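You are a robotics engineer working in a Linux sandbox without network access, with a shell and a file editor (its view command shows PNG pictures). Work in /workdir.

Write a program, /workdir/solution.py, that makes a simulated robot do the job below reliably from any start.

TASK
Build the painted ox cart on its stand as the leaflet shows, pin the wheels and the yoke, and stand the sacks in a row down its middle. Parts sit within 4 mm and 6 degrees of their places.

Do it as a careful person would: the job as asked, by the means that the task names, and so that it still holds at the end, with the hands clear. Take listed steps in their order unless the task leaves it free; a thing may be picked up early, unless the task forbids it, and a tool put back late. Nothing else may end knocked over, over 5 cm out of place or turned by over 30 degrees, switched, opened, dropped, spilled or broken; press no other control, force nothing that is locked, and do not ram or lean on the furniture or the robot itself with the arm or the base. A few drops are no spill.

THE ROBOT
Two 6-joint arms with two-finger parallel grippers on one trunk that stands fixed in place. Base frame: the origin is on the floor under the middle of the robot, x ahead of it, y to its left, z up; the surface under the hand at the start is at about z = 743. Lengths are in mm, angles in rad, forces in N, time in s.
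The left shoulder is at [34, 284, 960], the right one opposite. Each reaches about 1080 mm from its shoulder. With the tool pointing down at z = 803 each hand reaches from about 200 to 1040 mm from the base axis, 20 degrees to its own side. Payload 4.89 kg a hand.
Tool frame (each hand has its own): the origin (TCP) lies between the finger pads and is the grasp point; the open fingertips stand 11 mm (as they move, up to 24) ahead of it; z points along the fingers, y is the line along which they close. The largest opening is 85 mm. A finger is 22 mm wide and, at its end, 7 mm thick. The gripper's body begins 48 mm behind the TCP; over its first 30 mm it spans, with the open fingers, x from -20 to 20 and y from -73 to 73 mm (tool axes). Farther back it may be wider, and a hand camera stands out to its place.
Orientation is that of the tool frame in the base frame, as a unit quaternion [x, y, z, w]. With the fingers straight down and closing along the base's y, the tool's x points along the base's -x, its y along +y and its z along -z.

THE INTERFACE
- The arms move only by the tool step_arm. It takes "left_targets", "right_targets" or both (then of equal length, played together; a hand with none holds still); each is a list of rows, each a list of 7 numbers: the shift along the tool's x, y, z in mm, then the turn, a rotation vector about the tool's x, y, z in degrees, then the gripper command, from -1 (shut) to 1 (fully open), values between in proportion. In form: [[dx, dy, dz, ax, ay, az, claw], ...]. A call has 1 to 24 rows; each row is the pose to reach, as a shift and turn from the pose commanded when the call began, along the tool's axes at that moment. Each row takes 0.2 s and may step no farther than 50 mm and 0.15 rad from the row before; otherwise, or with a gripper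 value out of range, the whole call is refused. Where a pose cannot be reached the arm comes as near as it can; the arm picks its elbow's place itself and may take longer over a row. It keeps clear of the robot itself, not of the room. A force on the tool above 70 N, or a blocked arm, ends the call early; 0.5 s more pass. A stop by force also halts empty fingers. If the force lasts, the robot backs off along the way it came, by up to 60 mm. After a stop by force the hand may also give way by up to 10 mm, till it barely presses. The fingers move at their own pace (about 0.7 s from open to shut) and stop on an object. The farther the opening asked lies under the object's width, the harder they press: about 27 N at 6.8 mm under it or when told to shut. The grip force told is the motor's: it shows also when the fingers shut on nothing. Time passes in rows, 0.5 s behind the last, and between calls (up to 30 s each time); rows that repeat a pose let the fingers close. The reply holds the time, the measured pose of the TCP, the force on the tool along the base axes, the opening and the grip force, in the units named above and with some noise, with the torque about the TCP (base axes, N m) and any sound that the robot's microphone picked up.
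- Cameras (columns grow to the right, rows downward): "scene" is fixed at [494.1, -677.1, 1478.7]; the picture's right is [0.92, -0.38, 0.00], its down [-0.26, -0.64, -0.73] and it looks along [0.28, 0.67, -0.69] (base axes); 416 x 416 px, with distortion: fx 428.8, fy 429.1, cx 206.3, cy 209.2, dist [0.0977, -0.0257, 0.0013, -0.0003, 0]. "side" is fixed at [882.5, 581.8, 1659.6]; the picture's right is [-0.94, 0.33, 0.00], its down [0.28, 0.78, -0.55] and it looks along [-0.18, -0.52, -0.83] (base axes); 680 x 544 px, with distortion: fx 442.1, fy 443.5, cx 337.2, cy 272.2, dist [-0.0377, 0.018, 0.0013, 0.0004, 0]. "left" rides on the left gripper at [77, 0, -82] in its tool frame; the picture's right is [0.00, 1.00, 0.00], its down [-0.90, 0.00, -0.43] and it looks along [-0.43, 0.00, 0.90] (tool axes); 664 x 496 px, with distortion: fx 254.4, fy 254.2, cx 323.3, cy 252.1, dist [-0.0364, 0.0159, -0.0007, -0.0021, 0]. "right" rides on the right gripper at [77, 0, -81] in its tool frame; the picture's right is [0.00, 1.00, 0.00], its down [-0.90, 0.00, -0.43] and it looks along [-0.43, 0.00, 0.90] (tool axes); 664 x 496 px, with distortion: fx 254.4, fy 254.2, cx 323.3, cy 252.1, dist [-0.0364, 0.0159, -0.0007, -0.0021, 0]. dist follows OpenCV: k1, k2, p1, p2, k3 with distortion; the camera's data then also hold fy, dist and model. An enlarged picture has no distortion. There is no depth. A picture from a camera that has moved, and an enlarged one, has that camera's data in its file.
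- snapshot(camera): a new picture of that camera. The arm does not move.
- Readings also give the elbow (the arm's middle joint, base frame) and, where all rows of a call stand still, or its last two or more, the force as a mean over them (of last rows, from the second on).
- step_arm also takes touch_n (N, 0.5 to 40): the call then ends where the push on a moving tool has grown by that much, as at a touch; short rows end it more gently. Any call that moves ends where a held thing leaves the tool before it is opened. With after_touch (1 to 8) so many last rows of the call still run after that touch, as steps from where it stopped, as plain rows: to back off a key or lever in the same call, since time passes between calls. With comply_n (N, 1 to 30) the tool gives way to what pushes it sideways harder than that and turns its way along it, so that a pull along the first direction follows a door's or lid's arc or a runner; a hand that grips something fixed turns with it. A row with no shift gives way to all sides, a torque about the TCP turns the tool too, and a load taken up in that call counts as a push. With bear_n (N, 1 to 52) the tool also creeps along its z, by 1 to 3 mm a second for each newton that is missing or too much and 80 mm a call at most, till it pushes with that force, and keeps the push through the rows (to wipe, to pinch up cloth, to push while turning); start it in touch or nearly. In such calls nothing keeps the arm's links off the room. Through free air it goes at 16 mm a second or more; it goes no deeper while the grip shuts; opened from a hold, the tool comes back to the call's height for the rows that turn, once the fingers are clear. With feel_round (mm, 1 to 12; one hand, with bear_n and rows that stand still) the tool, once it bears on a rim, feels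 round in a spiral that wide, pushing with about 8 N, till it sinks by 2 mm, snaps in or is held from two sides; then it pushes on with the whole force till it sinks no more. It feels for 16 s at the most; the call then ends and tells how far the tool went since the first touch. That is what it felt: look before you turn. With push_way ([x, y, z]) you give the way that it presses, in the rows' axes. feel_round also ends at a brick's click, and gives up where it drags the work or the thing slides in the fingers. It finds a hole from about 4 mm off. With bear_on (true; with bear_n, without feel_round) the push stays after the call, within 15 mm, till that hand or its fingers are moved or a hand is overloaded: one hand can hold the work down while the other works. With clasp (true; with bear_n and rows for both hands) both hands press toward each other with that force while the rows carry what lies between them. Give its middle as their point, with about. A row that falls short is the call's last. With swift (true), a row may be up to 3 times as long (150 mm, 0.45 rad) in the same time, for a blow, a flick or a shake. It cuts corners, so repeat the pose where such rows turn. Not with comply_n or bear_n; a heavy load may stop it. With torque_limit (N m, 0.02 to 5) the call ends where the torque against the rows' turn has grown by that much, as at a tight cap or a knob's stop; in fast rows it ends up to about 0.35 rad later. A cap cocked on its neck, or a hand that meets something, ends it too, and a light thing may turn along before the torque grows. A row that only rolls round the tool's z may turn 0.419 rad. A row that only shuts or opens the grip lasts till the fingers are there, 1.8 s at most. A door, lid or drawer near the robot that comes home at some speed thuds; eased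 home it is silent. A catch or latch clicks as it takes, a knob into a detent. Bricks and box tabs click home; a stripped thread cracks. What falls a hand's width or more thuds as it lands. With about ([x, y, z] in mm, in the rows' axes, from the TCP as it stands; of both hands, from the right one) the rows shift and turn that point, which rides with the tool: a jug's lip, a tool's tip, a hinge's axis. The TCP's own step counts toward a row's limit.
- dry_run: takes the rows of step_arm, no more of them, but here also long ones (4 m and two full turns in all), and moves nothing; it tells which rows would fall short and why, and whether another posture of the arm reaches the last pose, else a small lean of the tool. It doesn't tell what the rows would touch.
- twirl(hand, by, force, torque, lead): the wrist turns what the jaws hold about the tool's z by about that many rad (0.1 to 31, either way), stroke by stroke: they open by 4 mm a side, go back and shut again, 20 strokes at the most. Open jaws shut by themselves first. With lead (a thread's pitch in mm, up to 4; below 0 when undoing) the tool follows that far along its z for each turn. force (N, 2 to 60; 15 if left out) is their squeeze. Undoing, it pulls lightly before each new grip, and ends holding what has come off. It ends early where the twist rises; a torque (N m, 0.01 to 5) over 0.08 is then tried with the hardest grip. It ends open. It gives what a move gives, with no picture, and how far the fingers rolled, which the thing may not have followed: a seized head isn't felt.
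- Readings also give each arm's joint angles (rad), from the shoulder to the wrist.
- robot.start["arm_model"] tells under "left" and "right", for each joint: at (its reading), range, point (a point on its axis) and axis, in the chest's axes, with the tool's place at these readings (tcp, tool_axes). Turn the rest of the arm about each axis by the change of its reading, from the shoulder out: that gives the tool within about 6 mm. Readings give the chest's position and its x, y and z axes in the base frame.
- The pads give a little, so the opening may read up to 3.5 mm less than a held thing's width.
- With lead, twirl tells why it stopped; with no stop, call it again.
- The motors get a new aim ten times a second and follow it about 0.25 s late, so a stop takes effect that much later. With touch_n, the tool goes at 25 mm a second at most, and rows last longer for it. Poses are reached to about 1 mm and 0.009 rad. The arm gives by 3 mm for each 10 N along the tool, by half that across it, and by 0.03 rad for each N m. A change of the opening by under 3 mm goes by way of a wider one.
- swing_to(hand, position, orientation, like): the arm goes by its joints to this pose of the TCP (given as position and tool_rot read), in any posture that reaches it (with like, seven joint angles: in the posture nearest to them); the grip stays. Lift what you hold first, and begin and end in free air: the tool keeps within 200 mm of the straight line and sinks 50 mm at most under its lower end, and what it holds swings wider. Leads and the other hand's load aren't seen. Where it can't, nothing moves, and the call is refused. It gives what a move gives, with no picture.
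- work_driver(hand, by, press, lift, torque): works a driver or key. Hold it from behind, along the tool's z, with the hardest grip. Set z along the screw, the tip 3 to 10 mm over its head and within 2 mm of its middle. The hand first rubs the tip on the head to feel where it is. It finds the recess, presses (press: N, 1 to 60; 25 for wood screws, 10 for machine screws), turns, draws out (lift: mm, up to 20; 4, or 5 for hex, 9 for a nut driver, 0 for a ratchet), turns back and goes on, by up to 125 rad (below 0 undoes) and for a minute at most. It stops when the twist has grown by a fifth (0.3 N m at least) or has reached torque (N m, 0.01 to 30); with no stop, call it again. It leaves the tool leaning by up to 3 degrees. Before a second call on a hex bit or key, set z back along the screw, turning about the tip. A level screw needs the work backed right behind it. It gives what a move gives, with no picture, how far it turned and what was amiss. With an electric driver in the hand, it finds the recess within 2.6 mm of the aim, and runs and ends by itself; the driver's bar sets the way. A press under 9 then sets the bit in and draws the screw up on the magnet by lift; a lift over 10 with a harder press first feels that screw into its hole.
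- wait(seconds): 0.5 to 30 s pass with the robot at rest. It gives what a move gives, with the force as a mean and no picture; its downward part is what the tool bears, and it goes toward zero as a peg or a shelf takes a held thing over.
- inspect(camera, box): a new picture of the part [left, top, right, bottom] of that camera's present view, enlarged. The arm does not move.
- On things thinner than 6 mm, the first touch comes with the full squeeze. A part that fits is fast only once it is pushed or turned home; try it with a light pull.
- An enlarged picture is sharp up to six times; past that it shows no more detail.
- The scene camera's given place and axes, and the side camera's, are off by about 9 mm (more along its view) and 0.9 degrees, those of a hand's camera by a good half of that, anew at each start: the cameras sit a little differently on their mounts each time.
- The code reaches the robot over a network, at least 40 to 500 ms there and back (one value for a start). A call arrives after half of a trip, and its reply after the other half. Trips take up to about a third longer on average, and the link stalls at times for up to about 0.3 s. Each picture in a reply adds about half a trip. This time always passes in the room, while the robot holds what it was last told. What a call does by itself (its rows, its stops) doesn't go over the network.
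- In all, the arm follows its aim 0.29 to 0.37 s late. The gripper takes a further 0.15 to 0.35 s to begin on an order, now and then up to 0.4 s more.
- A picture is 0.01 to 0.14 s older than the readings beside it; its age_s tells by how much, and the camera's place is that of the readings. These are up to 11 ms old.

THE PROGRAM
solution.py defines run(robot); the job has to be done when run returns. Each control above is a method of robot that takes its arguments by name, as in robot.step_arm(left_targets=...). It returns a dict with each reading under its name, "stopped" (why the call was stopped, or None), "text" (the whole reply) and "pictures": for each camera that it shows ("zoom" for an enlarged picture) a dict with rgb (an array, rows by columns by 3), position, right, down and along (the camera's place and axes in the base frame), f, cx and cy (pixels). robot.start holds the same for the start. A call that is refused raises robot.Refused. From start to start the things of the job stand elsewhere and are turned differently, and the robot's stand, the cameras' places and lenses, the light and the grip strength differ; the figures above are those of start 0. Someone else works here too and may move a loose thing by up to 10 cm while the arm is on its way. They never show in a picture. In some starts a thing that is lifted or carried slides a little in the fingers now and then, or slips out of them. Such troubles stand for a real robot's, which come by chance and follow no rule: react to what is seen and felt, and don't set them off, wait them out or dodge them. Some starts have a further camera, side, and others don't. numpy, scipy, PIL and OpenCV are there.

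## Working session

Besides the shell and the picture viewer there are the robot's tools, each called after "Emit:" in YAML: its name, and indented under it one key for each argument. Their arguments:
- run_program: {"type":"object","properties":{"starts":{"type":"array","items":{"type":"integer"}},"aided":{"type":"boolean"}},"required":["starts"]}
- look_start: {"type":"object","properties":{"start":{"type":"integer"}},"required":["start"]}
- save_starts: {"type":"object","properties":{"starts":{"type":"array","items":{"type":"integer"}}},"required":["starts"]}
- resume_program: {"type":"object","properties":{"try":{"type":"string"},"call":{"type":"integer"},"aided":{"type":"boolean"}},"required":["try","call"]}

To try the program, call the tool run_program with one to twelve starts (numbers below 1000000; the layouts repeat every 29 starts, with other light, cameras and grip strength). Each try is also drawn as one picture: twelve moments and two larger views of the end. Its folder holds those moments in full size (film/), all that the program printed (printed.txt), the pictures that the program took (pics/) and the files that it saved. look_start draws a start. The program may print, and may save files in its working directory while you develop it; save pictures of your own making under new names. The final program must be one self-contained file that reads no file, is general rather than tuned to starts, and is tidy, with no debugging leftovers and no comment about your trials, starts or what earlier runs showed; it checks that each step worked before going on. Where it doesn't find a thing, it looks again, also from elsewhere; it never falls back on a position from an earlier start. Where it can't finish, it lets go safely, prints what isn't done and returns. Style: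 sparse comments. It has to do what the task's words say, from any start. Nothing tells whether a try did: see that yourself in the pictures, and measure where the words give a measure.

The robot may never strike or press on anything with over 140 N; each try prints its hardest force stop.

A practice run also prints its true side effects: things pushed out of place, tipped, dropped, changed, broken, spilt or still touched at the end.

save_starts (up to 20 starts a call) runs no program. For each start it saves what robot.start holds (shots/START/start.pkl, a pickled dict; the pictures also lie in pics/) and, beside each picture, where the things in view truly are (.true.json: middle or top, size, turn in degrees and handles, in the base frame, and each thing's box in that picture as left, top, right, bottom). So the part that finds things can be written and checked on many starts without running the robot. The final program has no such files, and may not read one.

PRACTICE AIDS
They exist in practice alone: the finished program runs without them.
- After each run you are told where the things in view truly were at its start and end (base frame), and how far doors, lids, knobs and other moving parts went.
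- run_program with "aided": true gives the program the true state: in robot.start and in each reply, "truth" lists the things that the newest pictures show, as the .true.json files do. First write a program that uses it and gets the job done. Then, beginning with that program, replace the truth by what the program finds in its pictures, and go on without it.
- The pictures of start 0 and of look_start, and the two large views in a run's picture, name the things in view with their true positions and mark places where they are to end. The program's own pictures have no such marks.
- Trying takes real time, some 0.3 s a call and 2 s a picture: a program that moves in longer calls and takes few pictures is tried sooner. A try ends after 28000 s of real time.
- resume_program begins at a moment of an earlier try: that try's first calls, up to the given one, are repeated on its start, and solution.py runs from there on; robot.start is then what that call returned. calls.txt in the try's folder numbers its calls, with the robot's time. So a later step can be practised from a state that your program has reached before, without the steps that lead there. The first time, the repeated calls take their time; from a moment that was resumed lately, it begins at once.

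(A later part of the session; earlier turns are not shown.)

```bash
cd /workdir && wc -l src/*.py && cat src/a_head.py src/b_mesh.py
```

```text
   75 src/a_head.py
   95 src/b_mesh.py
  154 src/c_view.py
  250 src/d_parts.py
  286 src/e_arm.py
  200 src/f_seek.py
  254 src/g_cell.py
 1314 total
"""Builds the painted ox cart: stakes, gates and sides, wheels, pins, yoke and sacks."""
import functools
import itertools

import cv2
import numpy as np
from scipy import ndimage
from scipy.spatial import distance
from scipy.spatial.transform import Rotation

HANDS = ('left', 'right')
UP = np.array([0.0, 0.0, 1.0])


# ---------------------------------------------------------------- poses (4 x 4, mm)

def pose(p=(0, 0, 0), R=None):
    T = np.eye(4)
    T[:3, 3] = p
    if R is not None:
        T[:3, :3] = R
    return T


def shift(x=0.0, y=0.0, z=0.0):
    return pose((x, y, z))


def turn(axis, degrees):
    i, j = {'x': (1, 2), 'y': (2, 0), 'z': (0, 1)}[axis]
    c, s = np.cos(np.radians(degrees)), np.sin(np.radians(degrees))
    T = np.eye(4)
    T[i, i], T[i, j], T[j, i], T[j, j] = c, -s, s, c
    return T


def inv(T):
    return pose(-T[:3, :3].T @ T[:3, 3], T[:3, :3].T)


def apply(T, P):
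    return np.asarray(P, float) @ T[:3, :3].T + T[:3, 3]


def twist(v):
    """Pose from a shift in mm and a rotation vector in degrees."""
    return pose(v[:3], Rotation.from_rotvec(v[3:], degrees=True).as_matrix())


def untwist(T):
    return np.r_[T[:3, 3], Rotation.from_matrix(T[:3, :3]).as_rotvec(degrees=True)]


def apart(A, B):
    """Distance in mm and angle in degrees between two poses."""
    v = untwist(inv(A) @ B)
    return np.linalg.norm(v[:3]), np.linalg.norm(v[3:])


def moved(T, d):
    return pose(d) @ T


def unit(v):
    return v / np.maximum(np.linalg.norm(v, axis=-1, keepdims=True), 1e-12)


def angle(a, b):
    return np.degrees(np.arccos(np.clip(unit(a) @ unit(b), -1, 1)))


def heading(T):
    return np.degrees(np.arctan2(T[1, 0], T[0, 0]))


# ---------------------------------------------------------------- shapes

def rect(x0, x1, y0, y1):
    return np.array([(x0, y0), (x1, y0), (x1, y1), (x0, y1)], float)


def circle(r, n=24, x=0.0, y=0.0):
    a = np.arange(n) * 2 * np.pi / n
    return np.c_[x + r * np.cos(a), y + r * np.sin(a)]


class Mesh:
    """Faces, which hide what is behind them, and edges, which are looked for in pictures."""

    def __init__(self):
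        self.tris, self.normals = np.zeros((0, 3, 3)), np.zeros((0, 3))
        self.edges, self.colours = np.zeros((0, 4, 3)), np.zeros(0, int)

    def add(self, tris, normals, edges, colour, T):
        T = np.eye(4) if T is None else T
        R = T[:3, :3]
        tris = np.reshape(tris, (-1, 3, 3))
        self.tris = np.concatenate([self.tris, apply(T, tris)])
        self.normals = np.concatenate([self.normals, np.reshape(normals, (-1, 3)) @ R.T])
        edges = np.reshape(edges, (-1, 4, 3))
        edges = np.concatenate([apply(T, edges[:, :2]), edges[:, 2:] @ R.T], 1)
        self.edges = np.concatenate([self.edges, edges])
        self.colours = np.concatenate([self.colours, np.broadcast_to(colour, len(edges))])
        corners = np.concatenate([self.tris.reshape(-1, 3), self.edges[:, 0]])
        self.low, self.high = corners.min(0), corners.max(0)
        self.middle, self.radius = (self.low + self.high) / 2, np.linalg.norm(self.high - self.low) / 2
        return self

    def join(self, other, T=None):
        return self.add(other.tris, other.normals, other.edges, other.colours, T)

    def loft(self, rings, colour, T=None, plain=False):
        """Solid through (outline, z) rings from the bottom up; outlines run anticlockwise."""
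        P = np.array([np.c_[ring, np.full(len(ring), z)] for ring, z in rings])
        Q = np.roll(P, -1, 1)
        sides = unit(np.cross(Q[1:] - P[:-1], P[1:] - Q[:-1]))
        n = P.shape[1]
        around = np.concatenate([np.tile(-UP, (1, n, 1)), sides, np.tile(UP, (1, n, 1))])
        edges = np.concatenate([np.stack([P, Q, around[:-1], around[1:]], 2),
                                np.stack([P[:-1], P[1:], sides, np.roll(sides, 1, 1)], 2)])
        tris = [np.stack([P[:-1], Q[:-1], Q[1:]], 2), np.stack([P[:-1], Q[1:], P[1:]], 2)]
        normals = [sides, sides]
        for ring, normal in ((P[0, ::-1], -UP), (P[-1], UP)):
            tris.append(np.stack([np.tile(ring[0], (n - 2, 1)), ring[1:-1], ring[2:]], 1))
            normals.append(np.tile(normal, (n - 2, 1)))
        return self.add(np.concatenate([t.reshape(-1, 3, 3) for t in tris]),
                        np.concatenate([v.reshape(-1, 3) for v in normals]),
                        [] if plain else edges, colour, T)

    def prism(self, outline, z0, z1, colour, T=None, plain=False):
        return self.loft([(outline, z0), (outline, z1)], colour, T, plain)

    def box(self, x0, x1, y0, y1, z0, z1, colour, T=None, plain=False):
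        return self.prism(rect(x0, x1, y0, y1), z0, z1, colour, T, plain)

    def lathe(self, profile, colour, T=None, n=24):
        return self.loft([(circle(r, n), z) for r, z in profile], colour, T)

    def hole(self, outline, z, T=None):
        """The rim of a hole in a face that looks along +z."""
        P = np.c_[outline, np.full(len(outline), z)]
        Q = np.roll(P, -1, 0)
        inward = unit(np.cross(UP, Q - P))
        return self.add([], [], np.stack([P, Q, np.tile(UP, (len(P), 1)), inward], 1), HOLE, T)

    def hides(self, T, eye, points, slack=0.6):
        """Which of the points the solid at T covers, seen from eye."""
        back = inv(T)
        eye = apply(back, eye)
        rays = apply(back, points) - eye
        far = np.linalg.norm(rays, axis=1)
        rays /= far[:, None]
        out = np.zeros(len(points), bool)
        near = np.linalg.norm(np.cross(rays, self.middle - eye), axis=1) < self.radius
        a, b, c = (self.tris - eye).transpose(1, 0, 2)
        depth = (a * self.normals).sum(1)
        front = depth < 0
        if not (near.any() and front.any()):
            return out
        a, b, c, depth, normals = a[front], b[front], c[front], depth[front], self.normals[front]
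        rays = rays[near]
        s = [rays @ np.cross(u, v).T for u, v in ((a, b), (b, c), (c, a))]
        facing = rays @ normals.T
        before = (facing < 0) & (facing * far[near, None] < depth - slack * np.abs(facing) - 0.02)
        # Fans over a hollow outline cancel by their winding.
        winding = ((s[0] < 0) & (s[1] < 0) & (s[2] < 0)).astype(int) - ((s[0] > 0) & (s[1] > 0) & (s[2] > 0))
        out[near] = (winding * before).sum(1) > 0
        return out
```

```bash
cd /workdir && cat src/c_view.py src/d_parts.py
```

```text
# ---------------------------------------------------------------- pictures

PLAIN, HOLE, ORANGE, YELLOW, RED, BLUE, GREEN, BRASS, TAN, JUTE, PAINTED, PAPER = range(12)
# hue from, hue to, least saturation, most saturation, least brightness
TINTS = {ORANGE: (2, 24, 0.42, 2, 60), YELLOW: (36, 56, 0.5, 2, 35), RED: (-20, 15, 0.4, 2, 25),
         BLUE: (205, 235, 0.33, 2, 25), GREEN: (110, 175, 0.22, 2, 20), BRASS: (33, 52, 0.43, 2, 30),
         TAN: (20, 37, 0.18, 0.62, 30), JUTE: (26, 42, 0.2, 0.56, 30), PAPER: (26, 55, 0.1, 0.36, 70)}
NOMINAL_MOUNT = pose((77, 0, -81.5), (turn('y', -25.45) @ turn('z', 90))[:3, :3])


class View:
    """A picture without distortion, with the camera's given pose."""

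    def __init__(self, picture, camera):
        rgb = np.ascontiguousarray(picture['rgb'])
        self.f, self.centre = float(picture['f']), np.array([picture['cx'], picture['cy']], float)
        self.size = np.array(rgb.shape[1::-1])
        if picture.get('dist') is not None:
            K = np.array([[self.f, 0, self.centre[0]], [0, picture.get('fy', self.f), self.centre[1]], [0, 0, 1]])
            square = K.copy()
            square[1, 1] = self.f
            maps = cv2.initUndistortRectifyMap(K, np.array(picture['dist'], float), None, square,
                                               tuple(self.size), cv2.CV_32FC1)
            rgb = cv2.remap(rgb, *maps, cv2.INTER_CUBIC, borderMode=cv2.BORDER_REPLICATE)
        self.rgb = rgb.astype(np.float32)
        axes = np.c_[picture['right'], picture['down'], picture['along']]
        self.given = pose(picture['position'], Rotation.from_matrix(axes).as_matrix())
        self.camera = camera
        self.blockers = []
        self.maps = {}

    @property
    def pose(self):
        return self.camera.offset @ self.given @ self.camera.error

    def pixels(self, local):
        return self.centre + self.f * local[..., :2] / np.maximum(local[..., 2:], 1.0)

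    def project(self, P):
        return self.pixels(apply(inv(self.pose), P))

    def inside(self, uv, margin=0):
        return np.all((uv > margin) & (uv < self.size - 1 - margin), -1)

    def on_level(self, uv, z):
        """Where the rays through these pixels meet the level z."""
        uv = np.asarray(uv, float)
        T = self.pose
        rays = np.concatenate([(uv - self.centre) / self.f, np.ones(uv.shape[:-1] + (1,))], -1) @ T[:3, :3].T
        return T[:3, 3] + rays * (z - T[2, 3]) / np.minimum(rays[..., 2:], -1e-3)

    def tint(self, colour):
        """How much each pixel has this colour, from 0 to 1."""
        if not self.maps:
            smooth = cv2.GaussianBlur(self.rgb, (0, 0), 0.8) / self.camera.white
            hue, self.maps['sat'], self.maps['value'] = cv2.split(cv2.cvtColor(smooth, cv2.COLOR_RGB2HSV))
            self.maps['hue'] = (hue + 90) % 360 - 90
        if colour not in self.maps:
            hue, sat, value = (self.maps[k] for k in ('hue', 'sat', 'value'))
            if colour == PAINTED:
                level = np.max([self.tint(c) for c in (RED, YELLOW, GREEN, BLUE)], 0)
            else:
                h0, h1, s0, s1, v0 = TINTS[colour]
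                level = (ramp(np.minimum(hue - h0, h1 - hue), 6) * ramp(np.minimum(sat - s0, s1 - sat), 0.14)
                         * ramp(value - v0, 20))
            self.maps[colour] = level.astype(np.float32)
        return self.maps[colour]

    def sees(self, P, solids=()):
        seen = self.inside(self.project(P), 3) & (apply(inv(self.pose), P)[:, 2] > 20)
        seen[seen] = in_sight(self.pose[:3, 3], P[seen], [*solids, *self.blockers])
        return seen


def in_sight(eye, P, solids):
    """Which of the points none of the (mesh, pose) solids hides from eye."""
    seen = np.ones(len(P), bool)
    if len(P) and solids:
        middles = np.array([T[:3, :3] @ mesh.middle + T[:3, 3] for mesh, T in solids]) - eye
        along = np.clip(middles @ unit(P - eye).T, 0, np.linalg.norm(P - eye, axis=1))
        gaps = (middles ** 2).sum(1) - (2 * along * (middles @ unit(P - eye).T) - along ** 2).max(1)
        for (mesh, T), gap in zip(solids, gaps):
            if gap < mesh.radius ** 2 and seen.any():
                seen[seen] = ~mesh.hides(T, eye, P[seen])
    return seen


def ramp(x, width):
    return np.clip(0.5 + x / width, 0, 1)


def sample(image, uv):
    uv = uv.astype(np.float32)
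    return cv2.remap(image, uv[..., 0], uv[..., 1], cv2.INTER_LINEAR, borderMode=cv2.BORDER_REPLICATE)


def outline(view, mesh, T, solids=(), spacing=7.0):
    """Points on the mesh's visible edges: their places on the mesh, pixels, outward normals and colours."""
    to_camera = inv(view.pose) @ T
    eye = inv(to_camera)[:3, 3]
    a, b, n1, n2 = mesh.edges.transpose(1, 0, 2)
    ray = unit(eye - (a + b) / 2)
    f1, f2 = (ray * n1).sum(1), (ray * n2).sum(1)
    rim = (f1 > 0) != (f2 > 0)
    crease = (np.minimum(f1, f2) > 0.08) & ((n1 * n2).sum(1) < 0.75)
    keep = np.where(mesh.colours == HOLE, f1 > 0.1, rim | crease)
    keep &= (apply(to_camera, a)[:, 2] > 20) & (apply(to_camera, b)[:, 2] > 20)
    a, b, out = a[keep], b[keep], (n1 + n2)[keep]
    colours = np.where(rim | (mesh.colours == HOLE), mesh.colours, PLAIN)[keep]
    ua, ub = view.pixels(apply(to_camera, a)), view.pixels(apply(to_camera, b))
    length = np.minimum(np.linalg.norm(ub - ua, axis=1), 1500)
    ends = np.cumsum(length)
    at = np.arange(spacing / 2, ends[-1] if len(ends) else 0, spacing)
    i = np.searchsorted(ends, at)
    corner = np.minimum(3.0 / length[i], 0.5)
    share = np.clip(1 - (ends[i] - at) / length[i], corner, 1 - corner)
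    za, zb = apply(to_camera, a)[i, 2], apply(to_camera, b)[i, 2]
    share = (share * za / (share * za + (1 - share) * zb))[:, None]
    P = a[i] + share * (b[i] - a[i])
    uv = view.pixels(apply(to_camera, P))
    normal = unit(ub - ua)[i] @ np.array([[0, 1.0], [-1, 0]])
    outward = view.pixels(apply(to_camera, P + 0.2 * out[i])) - uv
    normal[(normal * outward).sum(1) < 0] *= -1
    seen = view.sees(apply(T, P), [(mesh, T), *solids])
    return P[seen], uv[seen], normal[seen], colours[i][seen]


def find_edges(view, uv, normal, colours, reach):
    """How far along each normal the edge lies in the picture, in pixels, and how clear it is."""
    step = max(0.5, reach / 10)
    s = np.arange(-2.0 * reach - 3 * step, 2.0 * reach + 3.5 * step, step)
    line = uv[:, None] + s[None, :, None] * normal[:, None]
    side = 1.5 * normal[:, None, ::-1] * [1, -1]
    rgb = sum(sample(view.rgb, line + k * side) for k in (-1, 0, 1)) / 3
    rgb = np.sqrt(rgb + 10) * 20
    contrast = np.linalg.norm(ndimage.gaussian_filter1d(rgb, 1.4, axis=1, order=1), axis=2) * 3.5
    response = contrast / (contrast + 30)
    for colour in set(colours) & set(TINTS):
        k = colours == colour
        level = sample(view.tint(colour), line[k])
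        width = max(2, int(round(2.5 / step)))
        inner = ndimage.uniform_filter1d(level, width, axis=1)
        inner, outer = np.roll(inner, width, 1), np.roll(inner, -width, 1)
        response[k] *= 0.3 + 0.7 * np.clip(1.3 * (inner - outer), 0, 1) + 0.15 * inner
    response[colours == PLAIN] *= 0.6
    peak = (contrast >= np.roll(contrast, 1, 1)) & (contrast > np.roll(contrast, -1, 1)) & (contrast > 5)
    score = response * peak * np.exp(-0.5 * (s / reach) ** 2) * view.inside(line, 1) * (np.abs(s) <= 2 * reach)
    j = np.clip(score.argmax(1), 1, len(s) - 2)
    i = np.arange(len(j))
    a, b, c = contrast[i, j - 1], contrast[i, j], contrast[i, j + 1]
    offset = s[j] + step * np.clip(0.5 * (a - c) / np.minimum(a - 2 * b + c, -1e-6), -1, 1)
    return offset, response[i, j] * (score[i, j] > 0)


# ---------------------------------------------------------------- the parts
# The cart's frame lies on the middle of the bed, with x away from the tongue. A part's z is the way
# in which it comes out of its place on the cart.

TABLE, BED_HEIGHT, RACK_HEIGHT, PLATE_HEIGHT = 743.0, 120.0, 32.0, 14.0
AXLE_Z, WHEEL_Y, PIN_Y, YOKE_X, TONGUE_Z = -35.0, 62.5, 96.0, -180.0, -22.0
UPRIGHT = turn('x', 90)
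SAME = np.eye(4)


def turns(n):
    return [turn('z', 360 * k / n) for k in range(n)]


def block(x0, x1, y0, y1, z0, z1, T=SAME, round_=False):
    middle = T @ shift((x0 + x1) / 2, (y0 + y1) / 2, (z0 + z1) / 2)
    return middle, np.array([x1 - x0, y1 - y0, z1 - z0]) / 2, round_


def drum(r, z0, z1, T=SAME):
    return block(-r, r, -r, r, z0, z1, T, True)


def fill(blocks, gap, inset=0.0):
    """A grid of points through the blocks."""
    points = []
    for T, half, round_ in blocks:
        half = np.maximum(half - inset, 0)
        P = np.array(list(itertools.product(*(np.linspace(-h, h, int(np.ceil(2 * h / gap)) + 1) for h in half))))
        if round_:
            P[:, :2] *= np.minimum(1, half[0] / np.maximum(np.hypot(P[:, :1], P[:, 1:2]), 1e-6))
        points.append(apply(T, P))
    return np.concatenate(points)


def depth_in(blocks, P):
    """Signed distance of each point from the blocks, below zero inside."""
    poses, half, round_ = (np.array(k) for k in zip(*blocks))
    return signed_distance(poses, half, round_, P).min(0)


def signed_distance(poses, half, round_, P):
    local = np.abs((P[None] - poses[:, None, :3, 3]) @ poses[:, :3, :3])
    local[round_, :, 0] = np.hypot(local[round_, :, 0], local[round_, :, 1])
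    local[round_, :, 1] = -1e3
    d = local - half[:, None]
    out = np.maximum(d, 0)
    return np.sqrt((out * out).sum(2)) + np.minimum(d.max(2), 0)


def finger_reach(width):
    """How far the fingertips stand ahead of the TCP."""
    return np.sqrt(57.5 ** 2 - (width / 2 - 5.7) ** 2) - 33


class Grasp:
    """The tool in a part's frame: it closes along y on a point that lies depth behind the fingertips."""

    def __init__(self, point, tilt, width, depth, across=0.0, cost=0.0, frame=SAME):
        self.T = frame @ pose(point) @ turn('y', 180 + tilt) @ shift(across, 0, depth - finger_reach(width))
        self.point, self.width, self.cost = apply(frame, point), width, cost
        self.mounts = frame[2, 2] > 0.9


def top_grasps(point, width, depth, tilts, frames=(SAME,), cost=0.0):
    return [Grasp(point, side * tilt, width, depth, 0, cost + tilt / 30, frame)
            for frame in frames for tilt in tilts for side in {1, -1 if tilt else 1}]


def low_grasps(point, width, room, leans, frames=(SAME,), cost=0.0):
    """Grasps on a lying part, leaning toward its top, whose fingers end room below the point."""
    grasps = []
    for frame, lean, side in itertools.product(frames, leans, (1, -1)):
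        s, c = np.sin(np.radians(lean)), np.cos(np.radians(lean))
        edge = min(11.0, room / max(2 * s, 1e-6))
        grasps.append(Grasp(point, side * (90 - lean), width, (room - edge * s) / c, -side * (11 - edge),
                            cost + abs(lean - 45) / 30, frame))
    return grasps


class Kind:
    """What is known of a kind of thing.

    rests are its poses on a flat support, same the turns that leave it as it is, travel how far it
    slides from the first touch into its place, and drops how far above that place it may be let go.
    """

    def __init__(self, name, colour, mesh, blocks, rests, painted=None, same=(SAME,), grasps=(), travel=0.0, drops=(0,)):
        self.name, self.colour, self.mesh, self.blocks = name, colour, mesh, blocks
        self.rests, self.same, self.travel, self.drops = rests, same, travel, drops
        self.grasps = sorted(grasps, key=lambda grasp: grasp.cost)
        self.round = len(same) > 4
        self.corners = fill([block(*np.c_[mesh.low, mesh.high].ravel())], 1e4)
        painted = painted or blocks
        self.size = size = np.prod(painted[0][1]) ** (1 / 3)
        chance = np.random.default_rng(0)
        self.body = chance.permutation(fill(painted, size / 2, 1.5))[:60]
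        margin = 4 + size / 10
        around = fill(painted, size / 2, -margin)
        self.around = chance.permutation(around[depth_in(painted, around) > 0.9 * margin])[:60]
        self.centre = painted[0][0][:3, 3]

    def apart(self, A, B):
        """Distance in mm and angle in degrees between two poses, but for turns that make no difference."""
        turned = angle(A[:3, 2], B[:3, 2]) if self.round else min(apart(A @ S, B)[1] for S in self.same)
        return np.linalg.norm(apply(A, self.centre) - apply(B, self.centre)), turned

    def squared(self, T):
        """The same pose, with a round part's y level."""
        if not self.round or abs(T[2, 2]) > 0.995:
            return T
        y = unit(np.cross(T[:3, 2], UP))
        return pose(T[:3, 3], np.c_[np.cross(y, T[:3, 2]), y, T[:3, 2]])

    def balls(self):
        balls = []
        for b in self.blocks:
            thin = max(b[1].min(), 2.0)
            P = np.unique(fill([b], max(1.6 * thin, 9), thin).round(2), axis=0)
            balls.append(np.c_[P, np.full(len(P), 1.15 * thin)])
        return np.concatenate(balls)


def stand_kind():
    mesh = Mesh().box(-83, 83, -61, 61, -22, 0, ORANGE).box(-200, -83, -9, 9, -40, -22, ORANGE)
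    for x, y in itertools.product((-70, 70), (-48, 48)):
        mesh.hole(rect(x - 6.3, x + 6.3, y - 6.3, y + 6.3), 0)
    for x in (YOKE_X - 12, YOKE_X + 12):
        mesh.box(x - 2.25, x + 2.25, -9, 9, -22, -17.5, PLAIN)
    mesh.hole(circle(2.65, 12, YOKE_X), TONGUE_Z).box(-12, 12, -61, 61, -48, -22, GREEN)
    for side in (1, -1):
        mesh.lathe([(6, 61), (6, 106), (4, 109)], PLAIN, shift(z=AXLE_Z) @ turn('x', -90 * side))
        mesh.hole(circle(2.5, 12, 0, side * PIN_Y), AXLE_Z + 5.75)
    mesh.box(-195, 90, -105, 105, -120, -106, PLAIN)
    mesh.box(-20, 20, -20, 20, -106, -48, PLAIN, plain=True).box(-146, -134, -6, 6, -106, -40, PLAIN, plain=True)
    painted = [block(-83, 83, -61, 61, -22, 0), block(-200, -83, -9, 9, -40, -22)]
    blocks = painted + [block(-195, 90, -105, 105, -120, -106), block(-12, 12, -61, 61, -48, -22),
                        drum(6, -109, 109, shift(z=AXLE_Z) @ UPRIGHT), block(-194, -166, -9, 9, -22, -17.5),
                        block(-20, 20, -20, 20, -106, -48), block(-146, -134, -6, 6, -106, -40)]
    return Kind('stand', ORANGE, mesh, blocks, [shift(z=BED_HEIGHT)], painted)


def rack_kind():
    mesh = Mesh().box(-25, 225, -95, 95, -RACK_HEIGHT, 0, TAN)
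    return Kind('rack', TAN, mesh, [block(-25, 225, -95, 95, -RACK_HEIGHT, 0)], [shift(z=RACK_HEIGHT)])


def leaflet_kind():
    lean = turn('y', 28.7)
    blocks = [block(0, 4, -210, 210, 0, 320, lean), block(20, 190, -210, 210, 0, 30)]
    kind = Kind('leaflet', PAPER, Mesh().box(0, 2, -210, 210, 0, 320, PAPER, lean), blocks, [SAME], blocks[:1])
    rim = lambda d: apply(lean, [(0, y, z) for y in np.linspace(-210 - d, 210 + d, 15) for z in np.linspace(-d, 200, 9)
                                 if z == -d or abs(y) > 209 + d])
    kind.body, kind.around = rim(-8), rim(10)
    return kind


def stake_kind():
    """The grooves face along x and y."""
    s, w, d = 9.95, 3.6, 5.2
    ring = np.array([(-s, -s), (s, -s), (s, -w), (d, -w), (d, w), (s, w), (s, s), (w, s), (w, d), (-w, d), (-w, s), (-s, s)])
    mesh = Mesh().prism(ring, 0, 70, YELLOW)
    mesh.loft([(rect(-h, h, -h, h), z) for h, z in ((4.2, -17.3), (6, -14.8), (6, 0))], PLAIN)
    blocks = [block(-10, 10, -10, 10, 0, 70), block(-6, 6, -6, 6, -17.3, 0)]
    rests = [shift(z=10) @ turn('y', 90) @ T for T in turns(4)] + [shift(z=70) @ turn('y', 180)]
    grasps = (top_grasps((0, 0, 56), 20, 15, (0, 15, 30, 45), turns(4))
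              + low_grasps((0, 0, 55), 20, 8.5, (30, 45, 60), turns(4), 3))
    return Kind('stake', YELLOW, mesh, blocks, rests, blocks[:1], grasps=grasps, travel=17.3)


def panel_kind(name, colour, half, low, high):
    x = np.linspace(1, -1, 13)
    ring = np.r_[[(-half, 3), (2 - half, 0), (half - 2, 0), (half, 3)], np.c_[x * half, high - (high - low) * x * x]]
    mesh = Mesh().prism(ring, -2.95, 2.95, colour, UPRIGHT)
    blocks = [block(-half, half, -3, 3, 0, low), block(-0.7 * half, 0.7 * half, -3, 3, low, high)]
    rests = [shift(z=3) @ turn('x', 90), shift(z=3) @ turn('x', -90)]
    grasps = top_grasps((0, 0, high - 13), 6, 14, (0, 15, 30, 45))
    return Kind(name, colour, mesh, blocks, rests, same=turns(2), grasps=grasps, travel=70)


def wheel_kind():
    """It is held by its hub, since there is no room for a finger between the wheel and the cart."""
    mesh = Mesh().lathe([(64.9, 0), (64.9, 9.6)], PLAIN, n=48).lathe([(14, 9.6), (14, 24)], BLUE)
    mesh.hole(circle(6.5, 20), 24).hole(circle(6.5, 20), 0, turn('x', 180))
    blocks = [drum(65, 0, 10), drum(14, 10, 24)]
    grasps = []
    for tilt in (-50, -35, -20, 0, 20, 35, 50):
        s, c = np.sin(np.radians(abs(tilt))), np.cos(np.radians(tilt))
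        edge = 11.0 if tilt == 0 else 6.0
        grasps.append(Grasp((0, 0, 18), tilt, 28, (6 - edge * s) / c, -np.sign(tilt) * (11 - edge), abs(abs(tilt) - 20) / 30))
    return Kind('wheel', PAINTED, mesh, blocks, [SAME, shift(z=23.2) @ turn('y', 164.6)], blocks[:1], turns(24), grasps, 109 - WHEEL_Y)


def pin_kind():
    mesh = Mesh().lathe([(1.1, -26), (2.2, -23), (2.2, 0)], BRASS, n=16).lathe([(6.05, 0), (6.05, 14), (4, 17)], BRASS)
    blocks = [drum(6, 0, 17), drum(2.2, -26, 0)]
    grasps = top_grasps((0, 0, 8), 12, 6.5, (0,)) + [
        Grasp((0, 0, 8), side * tilt, 12, 5, -side * 3, tilt / 30) for tilt in (15, 30) for side in (1, -1)]
    grasps += low_grasps((0, 0, 8), 12, 5, (0, 20, 35, 45, 55), cost=2)
    grasps += [Grasp((0, 0, 0), 0, 43, 5, across, 4, shift(z=-4.5) @ UPRIGHT) for across in (0, -5, 5)]
    return Kind('pin', BRASS, mesh, blocks, [shift(z=6) @ turn('y', 90), shift(z=17) @ turn('y', 180)],
                same=turns(24), grasps=grasps, travel=26, drops=(0, 5, 10))


def yoke_kind():
    a = np.linspace(0, np.pi, 9)
    half = np.r_[[(9.6, 5.2), (9.6, 0)], np.c_[43 - 20 * np.cos(a), 12.7 * np.sin(a)],
                 [(76, 0), (78.5, 14.3), (71.5, 17.6), (46.4, 25.5), (38, 25.1), (9.6, 17)]]
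    mesh = Mesh().prism(np.r_[half, half[::-1] * [-1, 1]], -9.05, 9.05, GREEN, UPRIGHT).hole(circle(2.6, 12), 17)
    painted = [block(-78, 78, -9, 9, 10, 18), block(-58, -26, -9, 9, 14, 25), block(26, 58, -9, 9, 14, 25)]
    blocks = [block(-78.5, 78.5, -9, 9, 0, 17.5), block(-64, -18, -9, 9, 17, 25.5), block(18, 64, -9, 9, 17, 25.5)]
    rests = [SAME, shift(z=9) @ turn('x', 90), shift(z=9) @ turn('x', -90), shift(z=25.5) @ turn('x', 180)]
    grasps = [g for x in (-23, 23) for g in top_grasps((x, 0, 12), 18, 9, (0,)) + top_grasps((x, 0, 13), 18, 6, (15, 30))]
    return Kind('yoke', GREEN, mesh, blocks, rests, painted, turns(2), grasps, 5.2)


def sack_kind():
    mesh = Mesh().lathe([(15, 0), (20, 7), (20, 52.5), (18.5, 57.7), (7, 69), (10.5, 82)], JUTE)
    blocks = [drum(20, 0, 60), drum(11, 60, 82)]
    grasps = top_grasps((0, 0, 44), 40, 11, (0, 15, 30)) + low_grasps((0, 0, 36), 40, 16, (30, 45, 60), cost=3)
    return Kind('sack', JUTE, mesh, blocks, [SAME, shift(z=20) @ turn('y', 90)], [drum(20, 0, 58), drum(8, 58, 82)],
                turns(24), grasps, 70)


STAND, RACK, LEAFLET, STAKE, WHEEL, PIN, YOKE, SACK = (make() for make in (
    stand_kind, rack_kind, leaflet_kind, stake_kind, wheel_kind, pin_kind, yoke_kind, sack_kind))
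GATE, SIDE = panel_kind('gate', BLUE, 42.45, 55.9, 65.9), panel_kind('side', RED, 64.5, 49.5, 60)


def rack_load(side):
    """What the left (1) or the right (-1) rack holds."""
    return [(GATE, shift(52, 0, -14) @ turn('z', 90)), (SIDE, shift(150, -45 * side, -14)),
            (WHEEL, shift(151.5, 45 * side, 41) @ turn('z', 90 * side) @ turn('y', 90)),
            *((STAKE, shift(0, y, 0) @ turn('z', -90 * side)) for y in (-75, 75))]


def leaflet_steps():
    """The places on the cart, step by step as the leaflet has them."""
    corners = ((-70, -48, 0), (70, -48, 90), (70, 48, 180), (-70, 48, 270))
    return [('stake', STAKE, [shift(x, y) @ turn('z', yaw) for x, y, yaw in corners]),
            ('gate', GATE, [shift(x) @ turn('z', 90) for x in (-70, 70)]),
            ('side', SIDE, [shift(0, y) for y in (-48, 48)]),
            ('wheel', WHEEL, [shift(0, s * WHEEL_Y, AXLE_Z) @ turn('z', 90 * s) @ turn('y', 90) for s in (-1, 1)]),
            ('wheel pin', PIN, [shift(0, s * PIN_Y, AXLE_Z + 6) for s in (-1, 1)]),
            ('yoke', YOKE, [shift(YOKE_X, 0, TONGUE_Z - 5.2) @ turn('z', 90)]),
            ('yoke pin', PIN, [shift(YOKE_X, 0, TONGUE_Z + 11.8)]),
            ('sack', SACK, [shift(x) for x in (42.5, 0, -42.5)])]
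```

```bash
cd /workdir && cat src/e_arm.py
```

```text
# ---------------------------------------------------------------- the arms

UPPER_ARM, FOREARM, WRIST_OFFSET, WRIST, TOOL = 425.0, 392.0, 134.0, 100.0, 242.0
JOINT_LOW = np.array([-2.9, -1.5, 0.3, -1.1, 0.3, -2.98])
JOINT_HIGH = np.array([2.9, 1.9, 2.75, 4.7, 2.84, 2.98])
FLANGE = pose(R=np.array([[-1, 0, 0], [0, 0, -1], [0, -1, 0.0]]))
MIRROR = np.diag([1.0, -1, 1, 1])
OPEN = 85.0
NO_LOAD = np.zeros((0, 4))


def chain(a, b, radius, gap):
    """Balls (x, y, z, radius) along a line."""
    n = int(np.linalg.norm(np.subtract(b, a)) / gap) + 2
    return np.c_[np.linspace(a, b, n), np.full(n, radius)]


def carry(T, balls):
    return np.c_[apply(T, balls[:, :3]), balls[:, 3]]


def linkage(width):
    """Lines (y0, z0, y1, z1, radius, half breadth) of one finger, the pad first."""
    h, tip = width / 2, finger_reach(width)
    swing = np.arctan2(tip + 33, h - 5.7) - 0.99
    crank = (30.6 + 31.7 * np.cos(swing), -83.5 + 31.7 * np.sin(swing))
    return [(h + 3.7, tip - 3.7, h + 3.7, tip - 35, 3.7, 11), (h + 8.5, tip - 11, h + 8.5, tip - 42, 5, 8),
            (h + 8, tip - 44.5, h + 25.5, tip - 51, 7.5, 16), (13.2, -77.5, h + 7.5, tip - 44.5, 6.5, 19.5),
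            (h + 25.5, tip - 51, *crank, 7.5, 15), (*crank, 30.6, -83.5, 8, 15)]


@functools.lru_cache(None)
def hand_balls(width):
    """The hand with its camera, as balls in the tool frame."""
    balls = [chain((0, 0, -112), (0, 0, -250), 44, 25), chain((0, -18, -84), (0, 18, -84), 25, 18),
             chain((83, -9, -98), (83, 9, -98), 27, 20), chain((75, 0, -103), (35, 0, -124), 9, 12),
             chain((-41, 0, -96), (-41, 0, -108), 25, 20)]
    balls += [chain((x, side * (width / 2 + 1.2), finger_reach(width) - 1), (x, side * (width / 2 + 6.5), finger_reach(width) - 1), 1.2, 9)
              for x in (-10, 10) for side in (1, -1)]
    for y0, z0, y1, z1, r, half in linkage(width):
        for side, x in itertools.product((1, -1), (r - half, 0, half - r)):
            balls.append(chain((x, side * y0, z0), (x, side * y1, z1), r, 1.7 * r))
    return np.concatenate(balls)


@functools.lru_cache(None)
def hand_mesh(width):
    """The hand as it blocks a camera's view."""
    mesh = Mesh().box(-23, 23, -42, 42, -140, -66, PLAIN, plain=True)
    mesh.prism(circle(41, 10), -300, -95, PLAIN, plain=True).box(-58, -30, -17, 17, -120, -83, PLAIN, plain=True)
    mesh.box(-19, 19, -15, 15, -32, -8, PLAIN, NOMINAL_MOUNT, plain=True)
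    across = turn('y', 90) @ turn('z', 90)
    for y0, z0, y1, z1, r, half in linkage(width):
        for side in (1, -1):
            a, b = np.array([side * y0, z0]), np.array([side * y1, z1])
            d = unit(b - a) * (r + 0.8)
            e = np.array([-d[1], d[0]])
            mesh.prism(np.array([a - d - e, b + d - e, b + d + e, a - d + e]), -half - 0.8, half + 0.8,
                       PLAIN, across, plain=True)
    return mesh


class Room:
    """Blocks, and the other arm's balls, to keep clear of."""

    def __init__(self, blocks, balls=None):
        self.poses, self.half, self.round = (np.array(k) for k in zip(*blocks))
        extent = (np.abs(self.poses[:, :3, :3]) @ self.half[..., None])[..., 0]
        self.low, self.high = self.poses[:, :3, 3] - extent, self.poses[:, :3, 3] + extent
        self.balls = balls

    def clearance(self, balls):
        """The least gap in mm, told up to 40."""
        gap = 40.0
        reach = balls[:, 3:] + gap
        near = ((balls[:, :3] - reach < self.high[:, None]) & (balls[:, :3] + reach > self.low[:, None])).all(2)
        i, j = near.any(1), near.any(0)
        if i.any():
            gaps = signed_distance(self.poses[i], self.half[i], self.round[i], balls[j, :3]) - balls[j, 3]
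            gap = min(gap, gaps.min())
        if self.balls is not None:
            between = distance.cdist(balls[:, :3], self.balls[:, :3]) - balls[:, 3:] - self.balls[:, 3]
            gap = min(gap, between.min() - 6)
        return gap


class Camera:
    def __init__(self):
        self.error, self.offset = np.eye(4), np.eye(4)
        self.white = np.ones(3, np.float32)


class Mishap(Exception):
    """A step went wrong and has to be begun again."""


class Arm:
    """One arm: its kinematics, its readings and its moves."""

    def __init__(self, robot, name):
        self.robot, self.name = robot, name
        self.flip = np.eye(4) if name == 'left' else MIRROR
        self.side = self.flip[1, 1]
        start = robot.start
        self.base = np.add(start['arm_model'][name]['point'][0], start['chest position']) * [1, self.side, 1]
        self.camera = Camera()
        self.read(start)
        self.opening = self.width
        self.bias = SAME
        self.held = None

    def read(self, reply):
        get = lambda key: reply[f'{self.name}_{key}']
        self.sensed = pose(get('position'), Rotation.from_quat(get('tool_rot')).as_matrix())
        self.width = float(get('width'))
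        self.force = np.array(reply.get(f'{self.name}_mean force', get('force')), float)
        self.stopped = reply['stopped']

    @property
    def at(self):
        return self.camera.offset @ self.sensed

    def play(self, spread=(0.6, 0.6, 0.6, 0.25, 0.25, 0.25)):
        """An unknown for fit: the hand may be off its readings by about spread."""
        frame = pose(self.sensed[:3, 3])
        return lambda x: setattr(self.camera, 'offset', self.bias @ frame @ twist(x) @ inv(frame)), spread

    def joints(self, T, slack=0.0):
        """Joint angles for this tool pose with the elbow up, or None."""
        T = self.flip @ T @ self.flip
        w = T[:3, 3] - TOOL * T[:3, 2] - self.base
        if np.hypot(w[0], w[1]) < 2 * WRIST_OFFSET:
            return None
        q1 = -np.arctan2(w[1], w[0]) - np.arcsin(WRIST_OFFSET / np.hypot(w[0], w[1]))
        A = turn('z', np.degrees(q1))[:3, :3]
        w, R = A @ w, A @ T[:3, :3]
        q5, phi = np.arccos(np.clip(-R[1, 2], -1, 1)), np.arctan2(-R[0, 2], -R[2, 2])
        M = (turn('y', np.degrees(phi)) @ turn('x', np.degrees(q5)) @ FLANGE)[:3, :3].T @ R
        a, b = w[0] - WRIST * np.cos(phi), w[2] + WRIST * np.sin(phi)
        c = (a * a + b * b - UPPER_ARM ** 2 - FOREARM ** 2) / (2 * UPPER_ARM * FOREARM)
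        if abs(c) > 1:
            return None
        q3 = np.arccos(c)
        q2 = np.arctan2(a, b) - np.arctan2(FOREARM * np.sin(q3), UPPER_ARM + FOREARM * c)
        q = np.array([q1, q2, q3, q2 + q3 - phi, q5, -np.arctan2(M[1, 0], M[0, 0])])
        return q if np.all((q > JOINT_LOW - slack) & (q < JOINT_HIGH + slack)) else None

    def frames(self, q):
        """Shoulder, elbow, first wrist joint and tool, of the arm taken as a left one."""
        q = np.degrees(q)
        shoulder = pose(self.base) @ turn('z', -q[0]) @ turn('y', q[1])
        elbow = shoulder @ shift(z=UPPER_ARM) @ turn('y', q[2])
        wrist = elbow @ shift(z=FOREARM) @ turn('y', -q[3])
        tool = wrist @ shift(WRIST, -WRIST_OFFSET) @ turn('x', q[4]) @ shift(y=-TOOL) @ FLANGE @ turn('z', -q[5])
        return shoulder, elbow, wrist, tool

    def tool(self, q):
        return self.flip @ self.frames(q)[3] @ self.flip

    LINKS = (chain((0, -138, 0), (0, -138, UPPER_ARM), 66, 70),
             chain((0, -7, 0), (0, -7, FOREARM), 54, 45),
             np.concatenate([chain((0, 8, 0), (0, -WRIST_OFFSET, 0), 52, 35),
                             chain((-15, -WRIST_OFFSET, 0), (WRIST, -WRIST_OFFSET, 0), 52, 35)]))

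    def balls(self, q, width=None, load=None):
        *links, tool = self.frames(q)
        if load is None:
            load = carry(self.held.local, self.held.kind.balls) if self.held else NO_LOAD
        hand = [hand_balls(round(max(self.width, self.opening) if width is None else width)), load]
        return np.concatenate([carry(self.flip @ T, b) for T, b in zip(links, self.LINKS)]
                              + [carry(self.flip @ tool @ self.flip, np.concatenate(hand))])

    LINK_MESHES = (Mesh().prism(circle(64, 8), -60, UPPER_ARM + 60, PLAIN, plain=True),
                   Mesh().prism(circle(50, 8), -50, FOREARM + 45, PLAIN, plain=True),
                   Mesh().box(-48, WRIST, -46, 46, -46, 46, PLAIN, plain=True))

    def solids(self):
        offsets = (-138, -7, -WRIST_OFFSET)
        return [(hand_mesh(round(self.width)), self.at)] + [
            (mesh, self.flip @ T @ shift(y=y) @ self.flip) for mesh, T, y in zip(self.LINK_MESHES, self.frames(self.q), offsets)]

    @property
    def q(self):
        return self.joints(self.at, slack=1.0)

    def clearance(self, room, T, width=None, load=None):
        q = self.joints(T)
        return -np.inf if q is None else room.clearance(self.balls(q, width, load))

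    def run(self, poses, **options):
        """Runs through tool poses, each a row; true if it ended at a touch."""
        claw = float(np.clip(2 * self.opening / OPEN - 1, -1, 1))
        origin = self.at
        for i in range(0, len(poses), 24):
            rows = [[*map(float, untwist(inv(origin) @ T)), claw] for T in poses[i:i + 24]]
            self.read(self.robot.step_arm(**{self.name + '_targets': rows}, **options))
            if self.stopped:
                if 'as much as was asked' not in self.stopped:
                    raise Mishap(f'{self.name} arm: {self.stopped}')
                break
            origin = poses[i:i + 24][-1]
        return bool(self.stopped)

    def line(self, goal, step=8.0, **options):
        """A straight, exact move; with touch_n it ends at a touch."""
        start = self.at
        v = untwist(inv(start) @ goal)
        n = int(max(np.linalg.norm(v[:3]) / step, np.linalg.norm(v[3:]) / min(step, 5))) + 1
        return self.run([start @ twist(v * (i + 1) / n) for i in range(n)], comply_n=30, **options)

    def settle(self, goal, point, within=0.3, tries=3):
        """Shifts the tool till a point that rides with it is where goal has it."""
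        for _ in range(tries):
            miss = apply(goal, point) - apply(self.at, point)
            if np.linalg.norm(miss) < within:
                break
            self.line(moved(self.at, miss))

    def grip(self, opening):
        self.opening = opening
        self.run([self.at] * 2)

    def wait(self, seconds=0.5):
        self.read(self.robot.wait(seconds=seconds))

    def between(self, qa, qb, step, bend):
        """Joint angles from qa to qb, so close that the tool steps no more than step mm and bend degrees."""
        n = 1
        while True:
            qs = np.linspace(qa, qb, n + 1)
            tools = [self.tool(q) for q in qs]
            worst = max(max(np.divide(apart(a, b), (step, bend))) for a, b in zip(tools, tools[1:]))
            if worst <= 1:
                return list(qs[1:])
            n = int(n * worst) + 1

    def route(self, room, goal, margin=14.0):
        """Joint angles of a clear way to goal, or None."""
        qa, qb = self.q, self.joints(goal)
        if qa is None or qb is None:
            return None
        ends = [(self.tool(q), room.clearance(self.balls(q))) for q in (qa, qb)]

        def clear(a, b):
            for q in self.between(a, b, 16, 5):
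                T = self.tool(q)
                need = min([margin] + [gap - 1.5 + 0.1 * apart(E, T)[0] for E, gap in ends])
                if room.clearance(self.balls(q)) < need:
                    return False
            return True

        def raised(T, lift):
            inward = unit((self.base * [1, self.side, 1] - T[:3, 3]) * [1, 1, 0])
            options = (self.joints(moved(T, UP * lift + inward * k), 0.05) for k in (0, 0.2 * lift, 0.5 * lift, lift))
            return next((q for q in options if q is not None), None)

        def ways():
            yield []
            lifts = sorted(itertools.product((0, 40, 90, 150, 230), repeat=2), key=sum)[1:]
            for la, lb in lifts:
                yield [raised(T, lift) for (T, _), lift in zip(ends, (la, lb)) if lift]
            chance = np.random.default_rng(0)
            for _ in range(150):
                a, b = (self.joints(moved(T, chance.uniform((-1, -1, 0), (1, 1, 1.5)) * chance.uniform(20, 130)), 0.05)
                        for T, _ in ends)
                middle = (qa + qb) / 2 + chance.normal((-0.1, -0.3, 0, 0, 0, 0), 0.25)
                yield [a, np.clip(middle, JOINT_LOW, JOINT_HIGH), b]

        for vias in ways():
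            if all(q is not None for q in vias):
                stops = [qa, *vias, qb]
                if all(clear(a, b) for a, b in zip(stops, stops[1:])):
                    return stops
        return None

    def follow(self, stops):
        self.camera.offset = self.bias
        step = 24 if self.held else 36
        qs = [q for a, b in zip(stops, stops[1:]) for q in self.between(a, b, step, 6.5)]
        if len(qs) > 1:
            qs = [(stops[0] + qs[0]) / 2] + qs
        before = ([stops[0]] + qs)[-2]
        qs[-1:] = [before + (qs[-1] - before) * k for k in (0.6, 0.85, 0.95, 1.0)]
        return self.run([self.tool(q) for q in qs])
```

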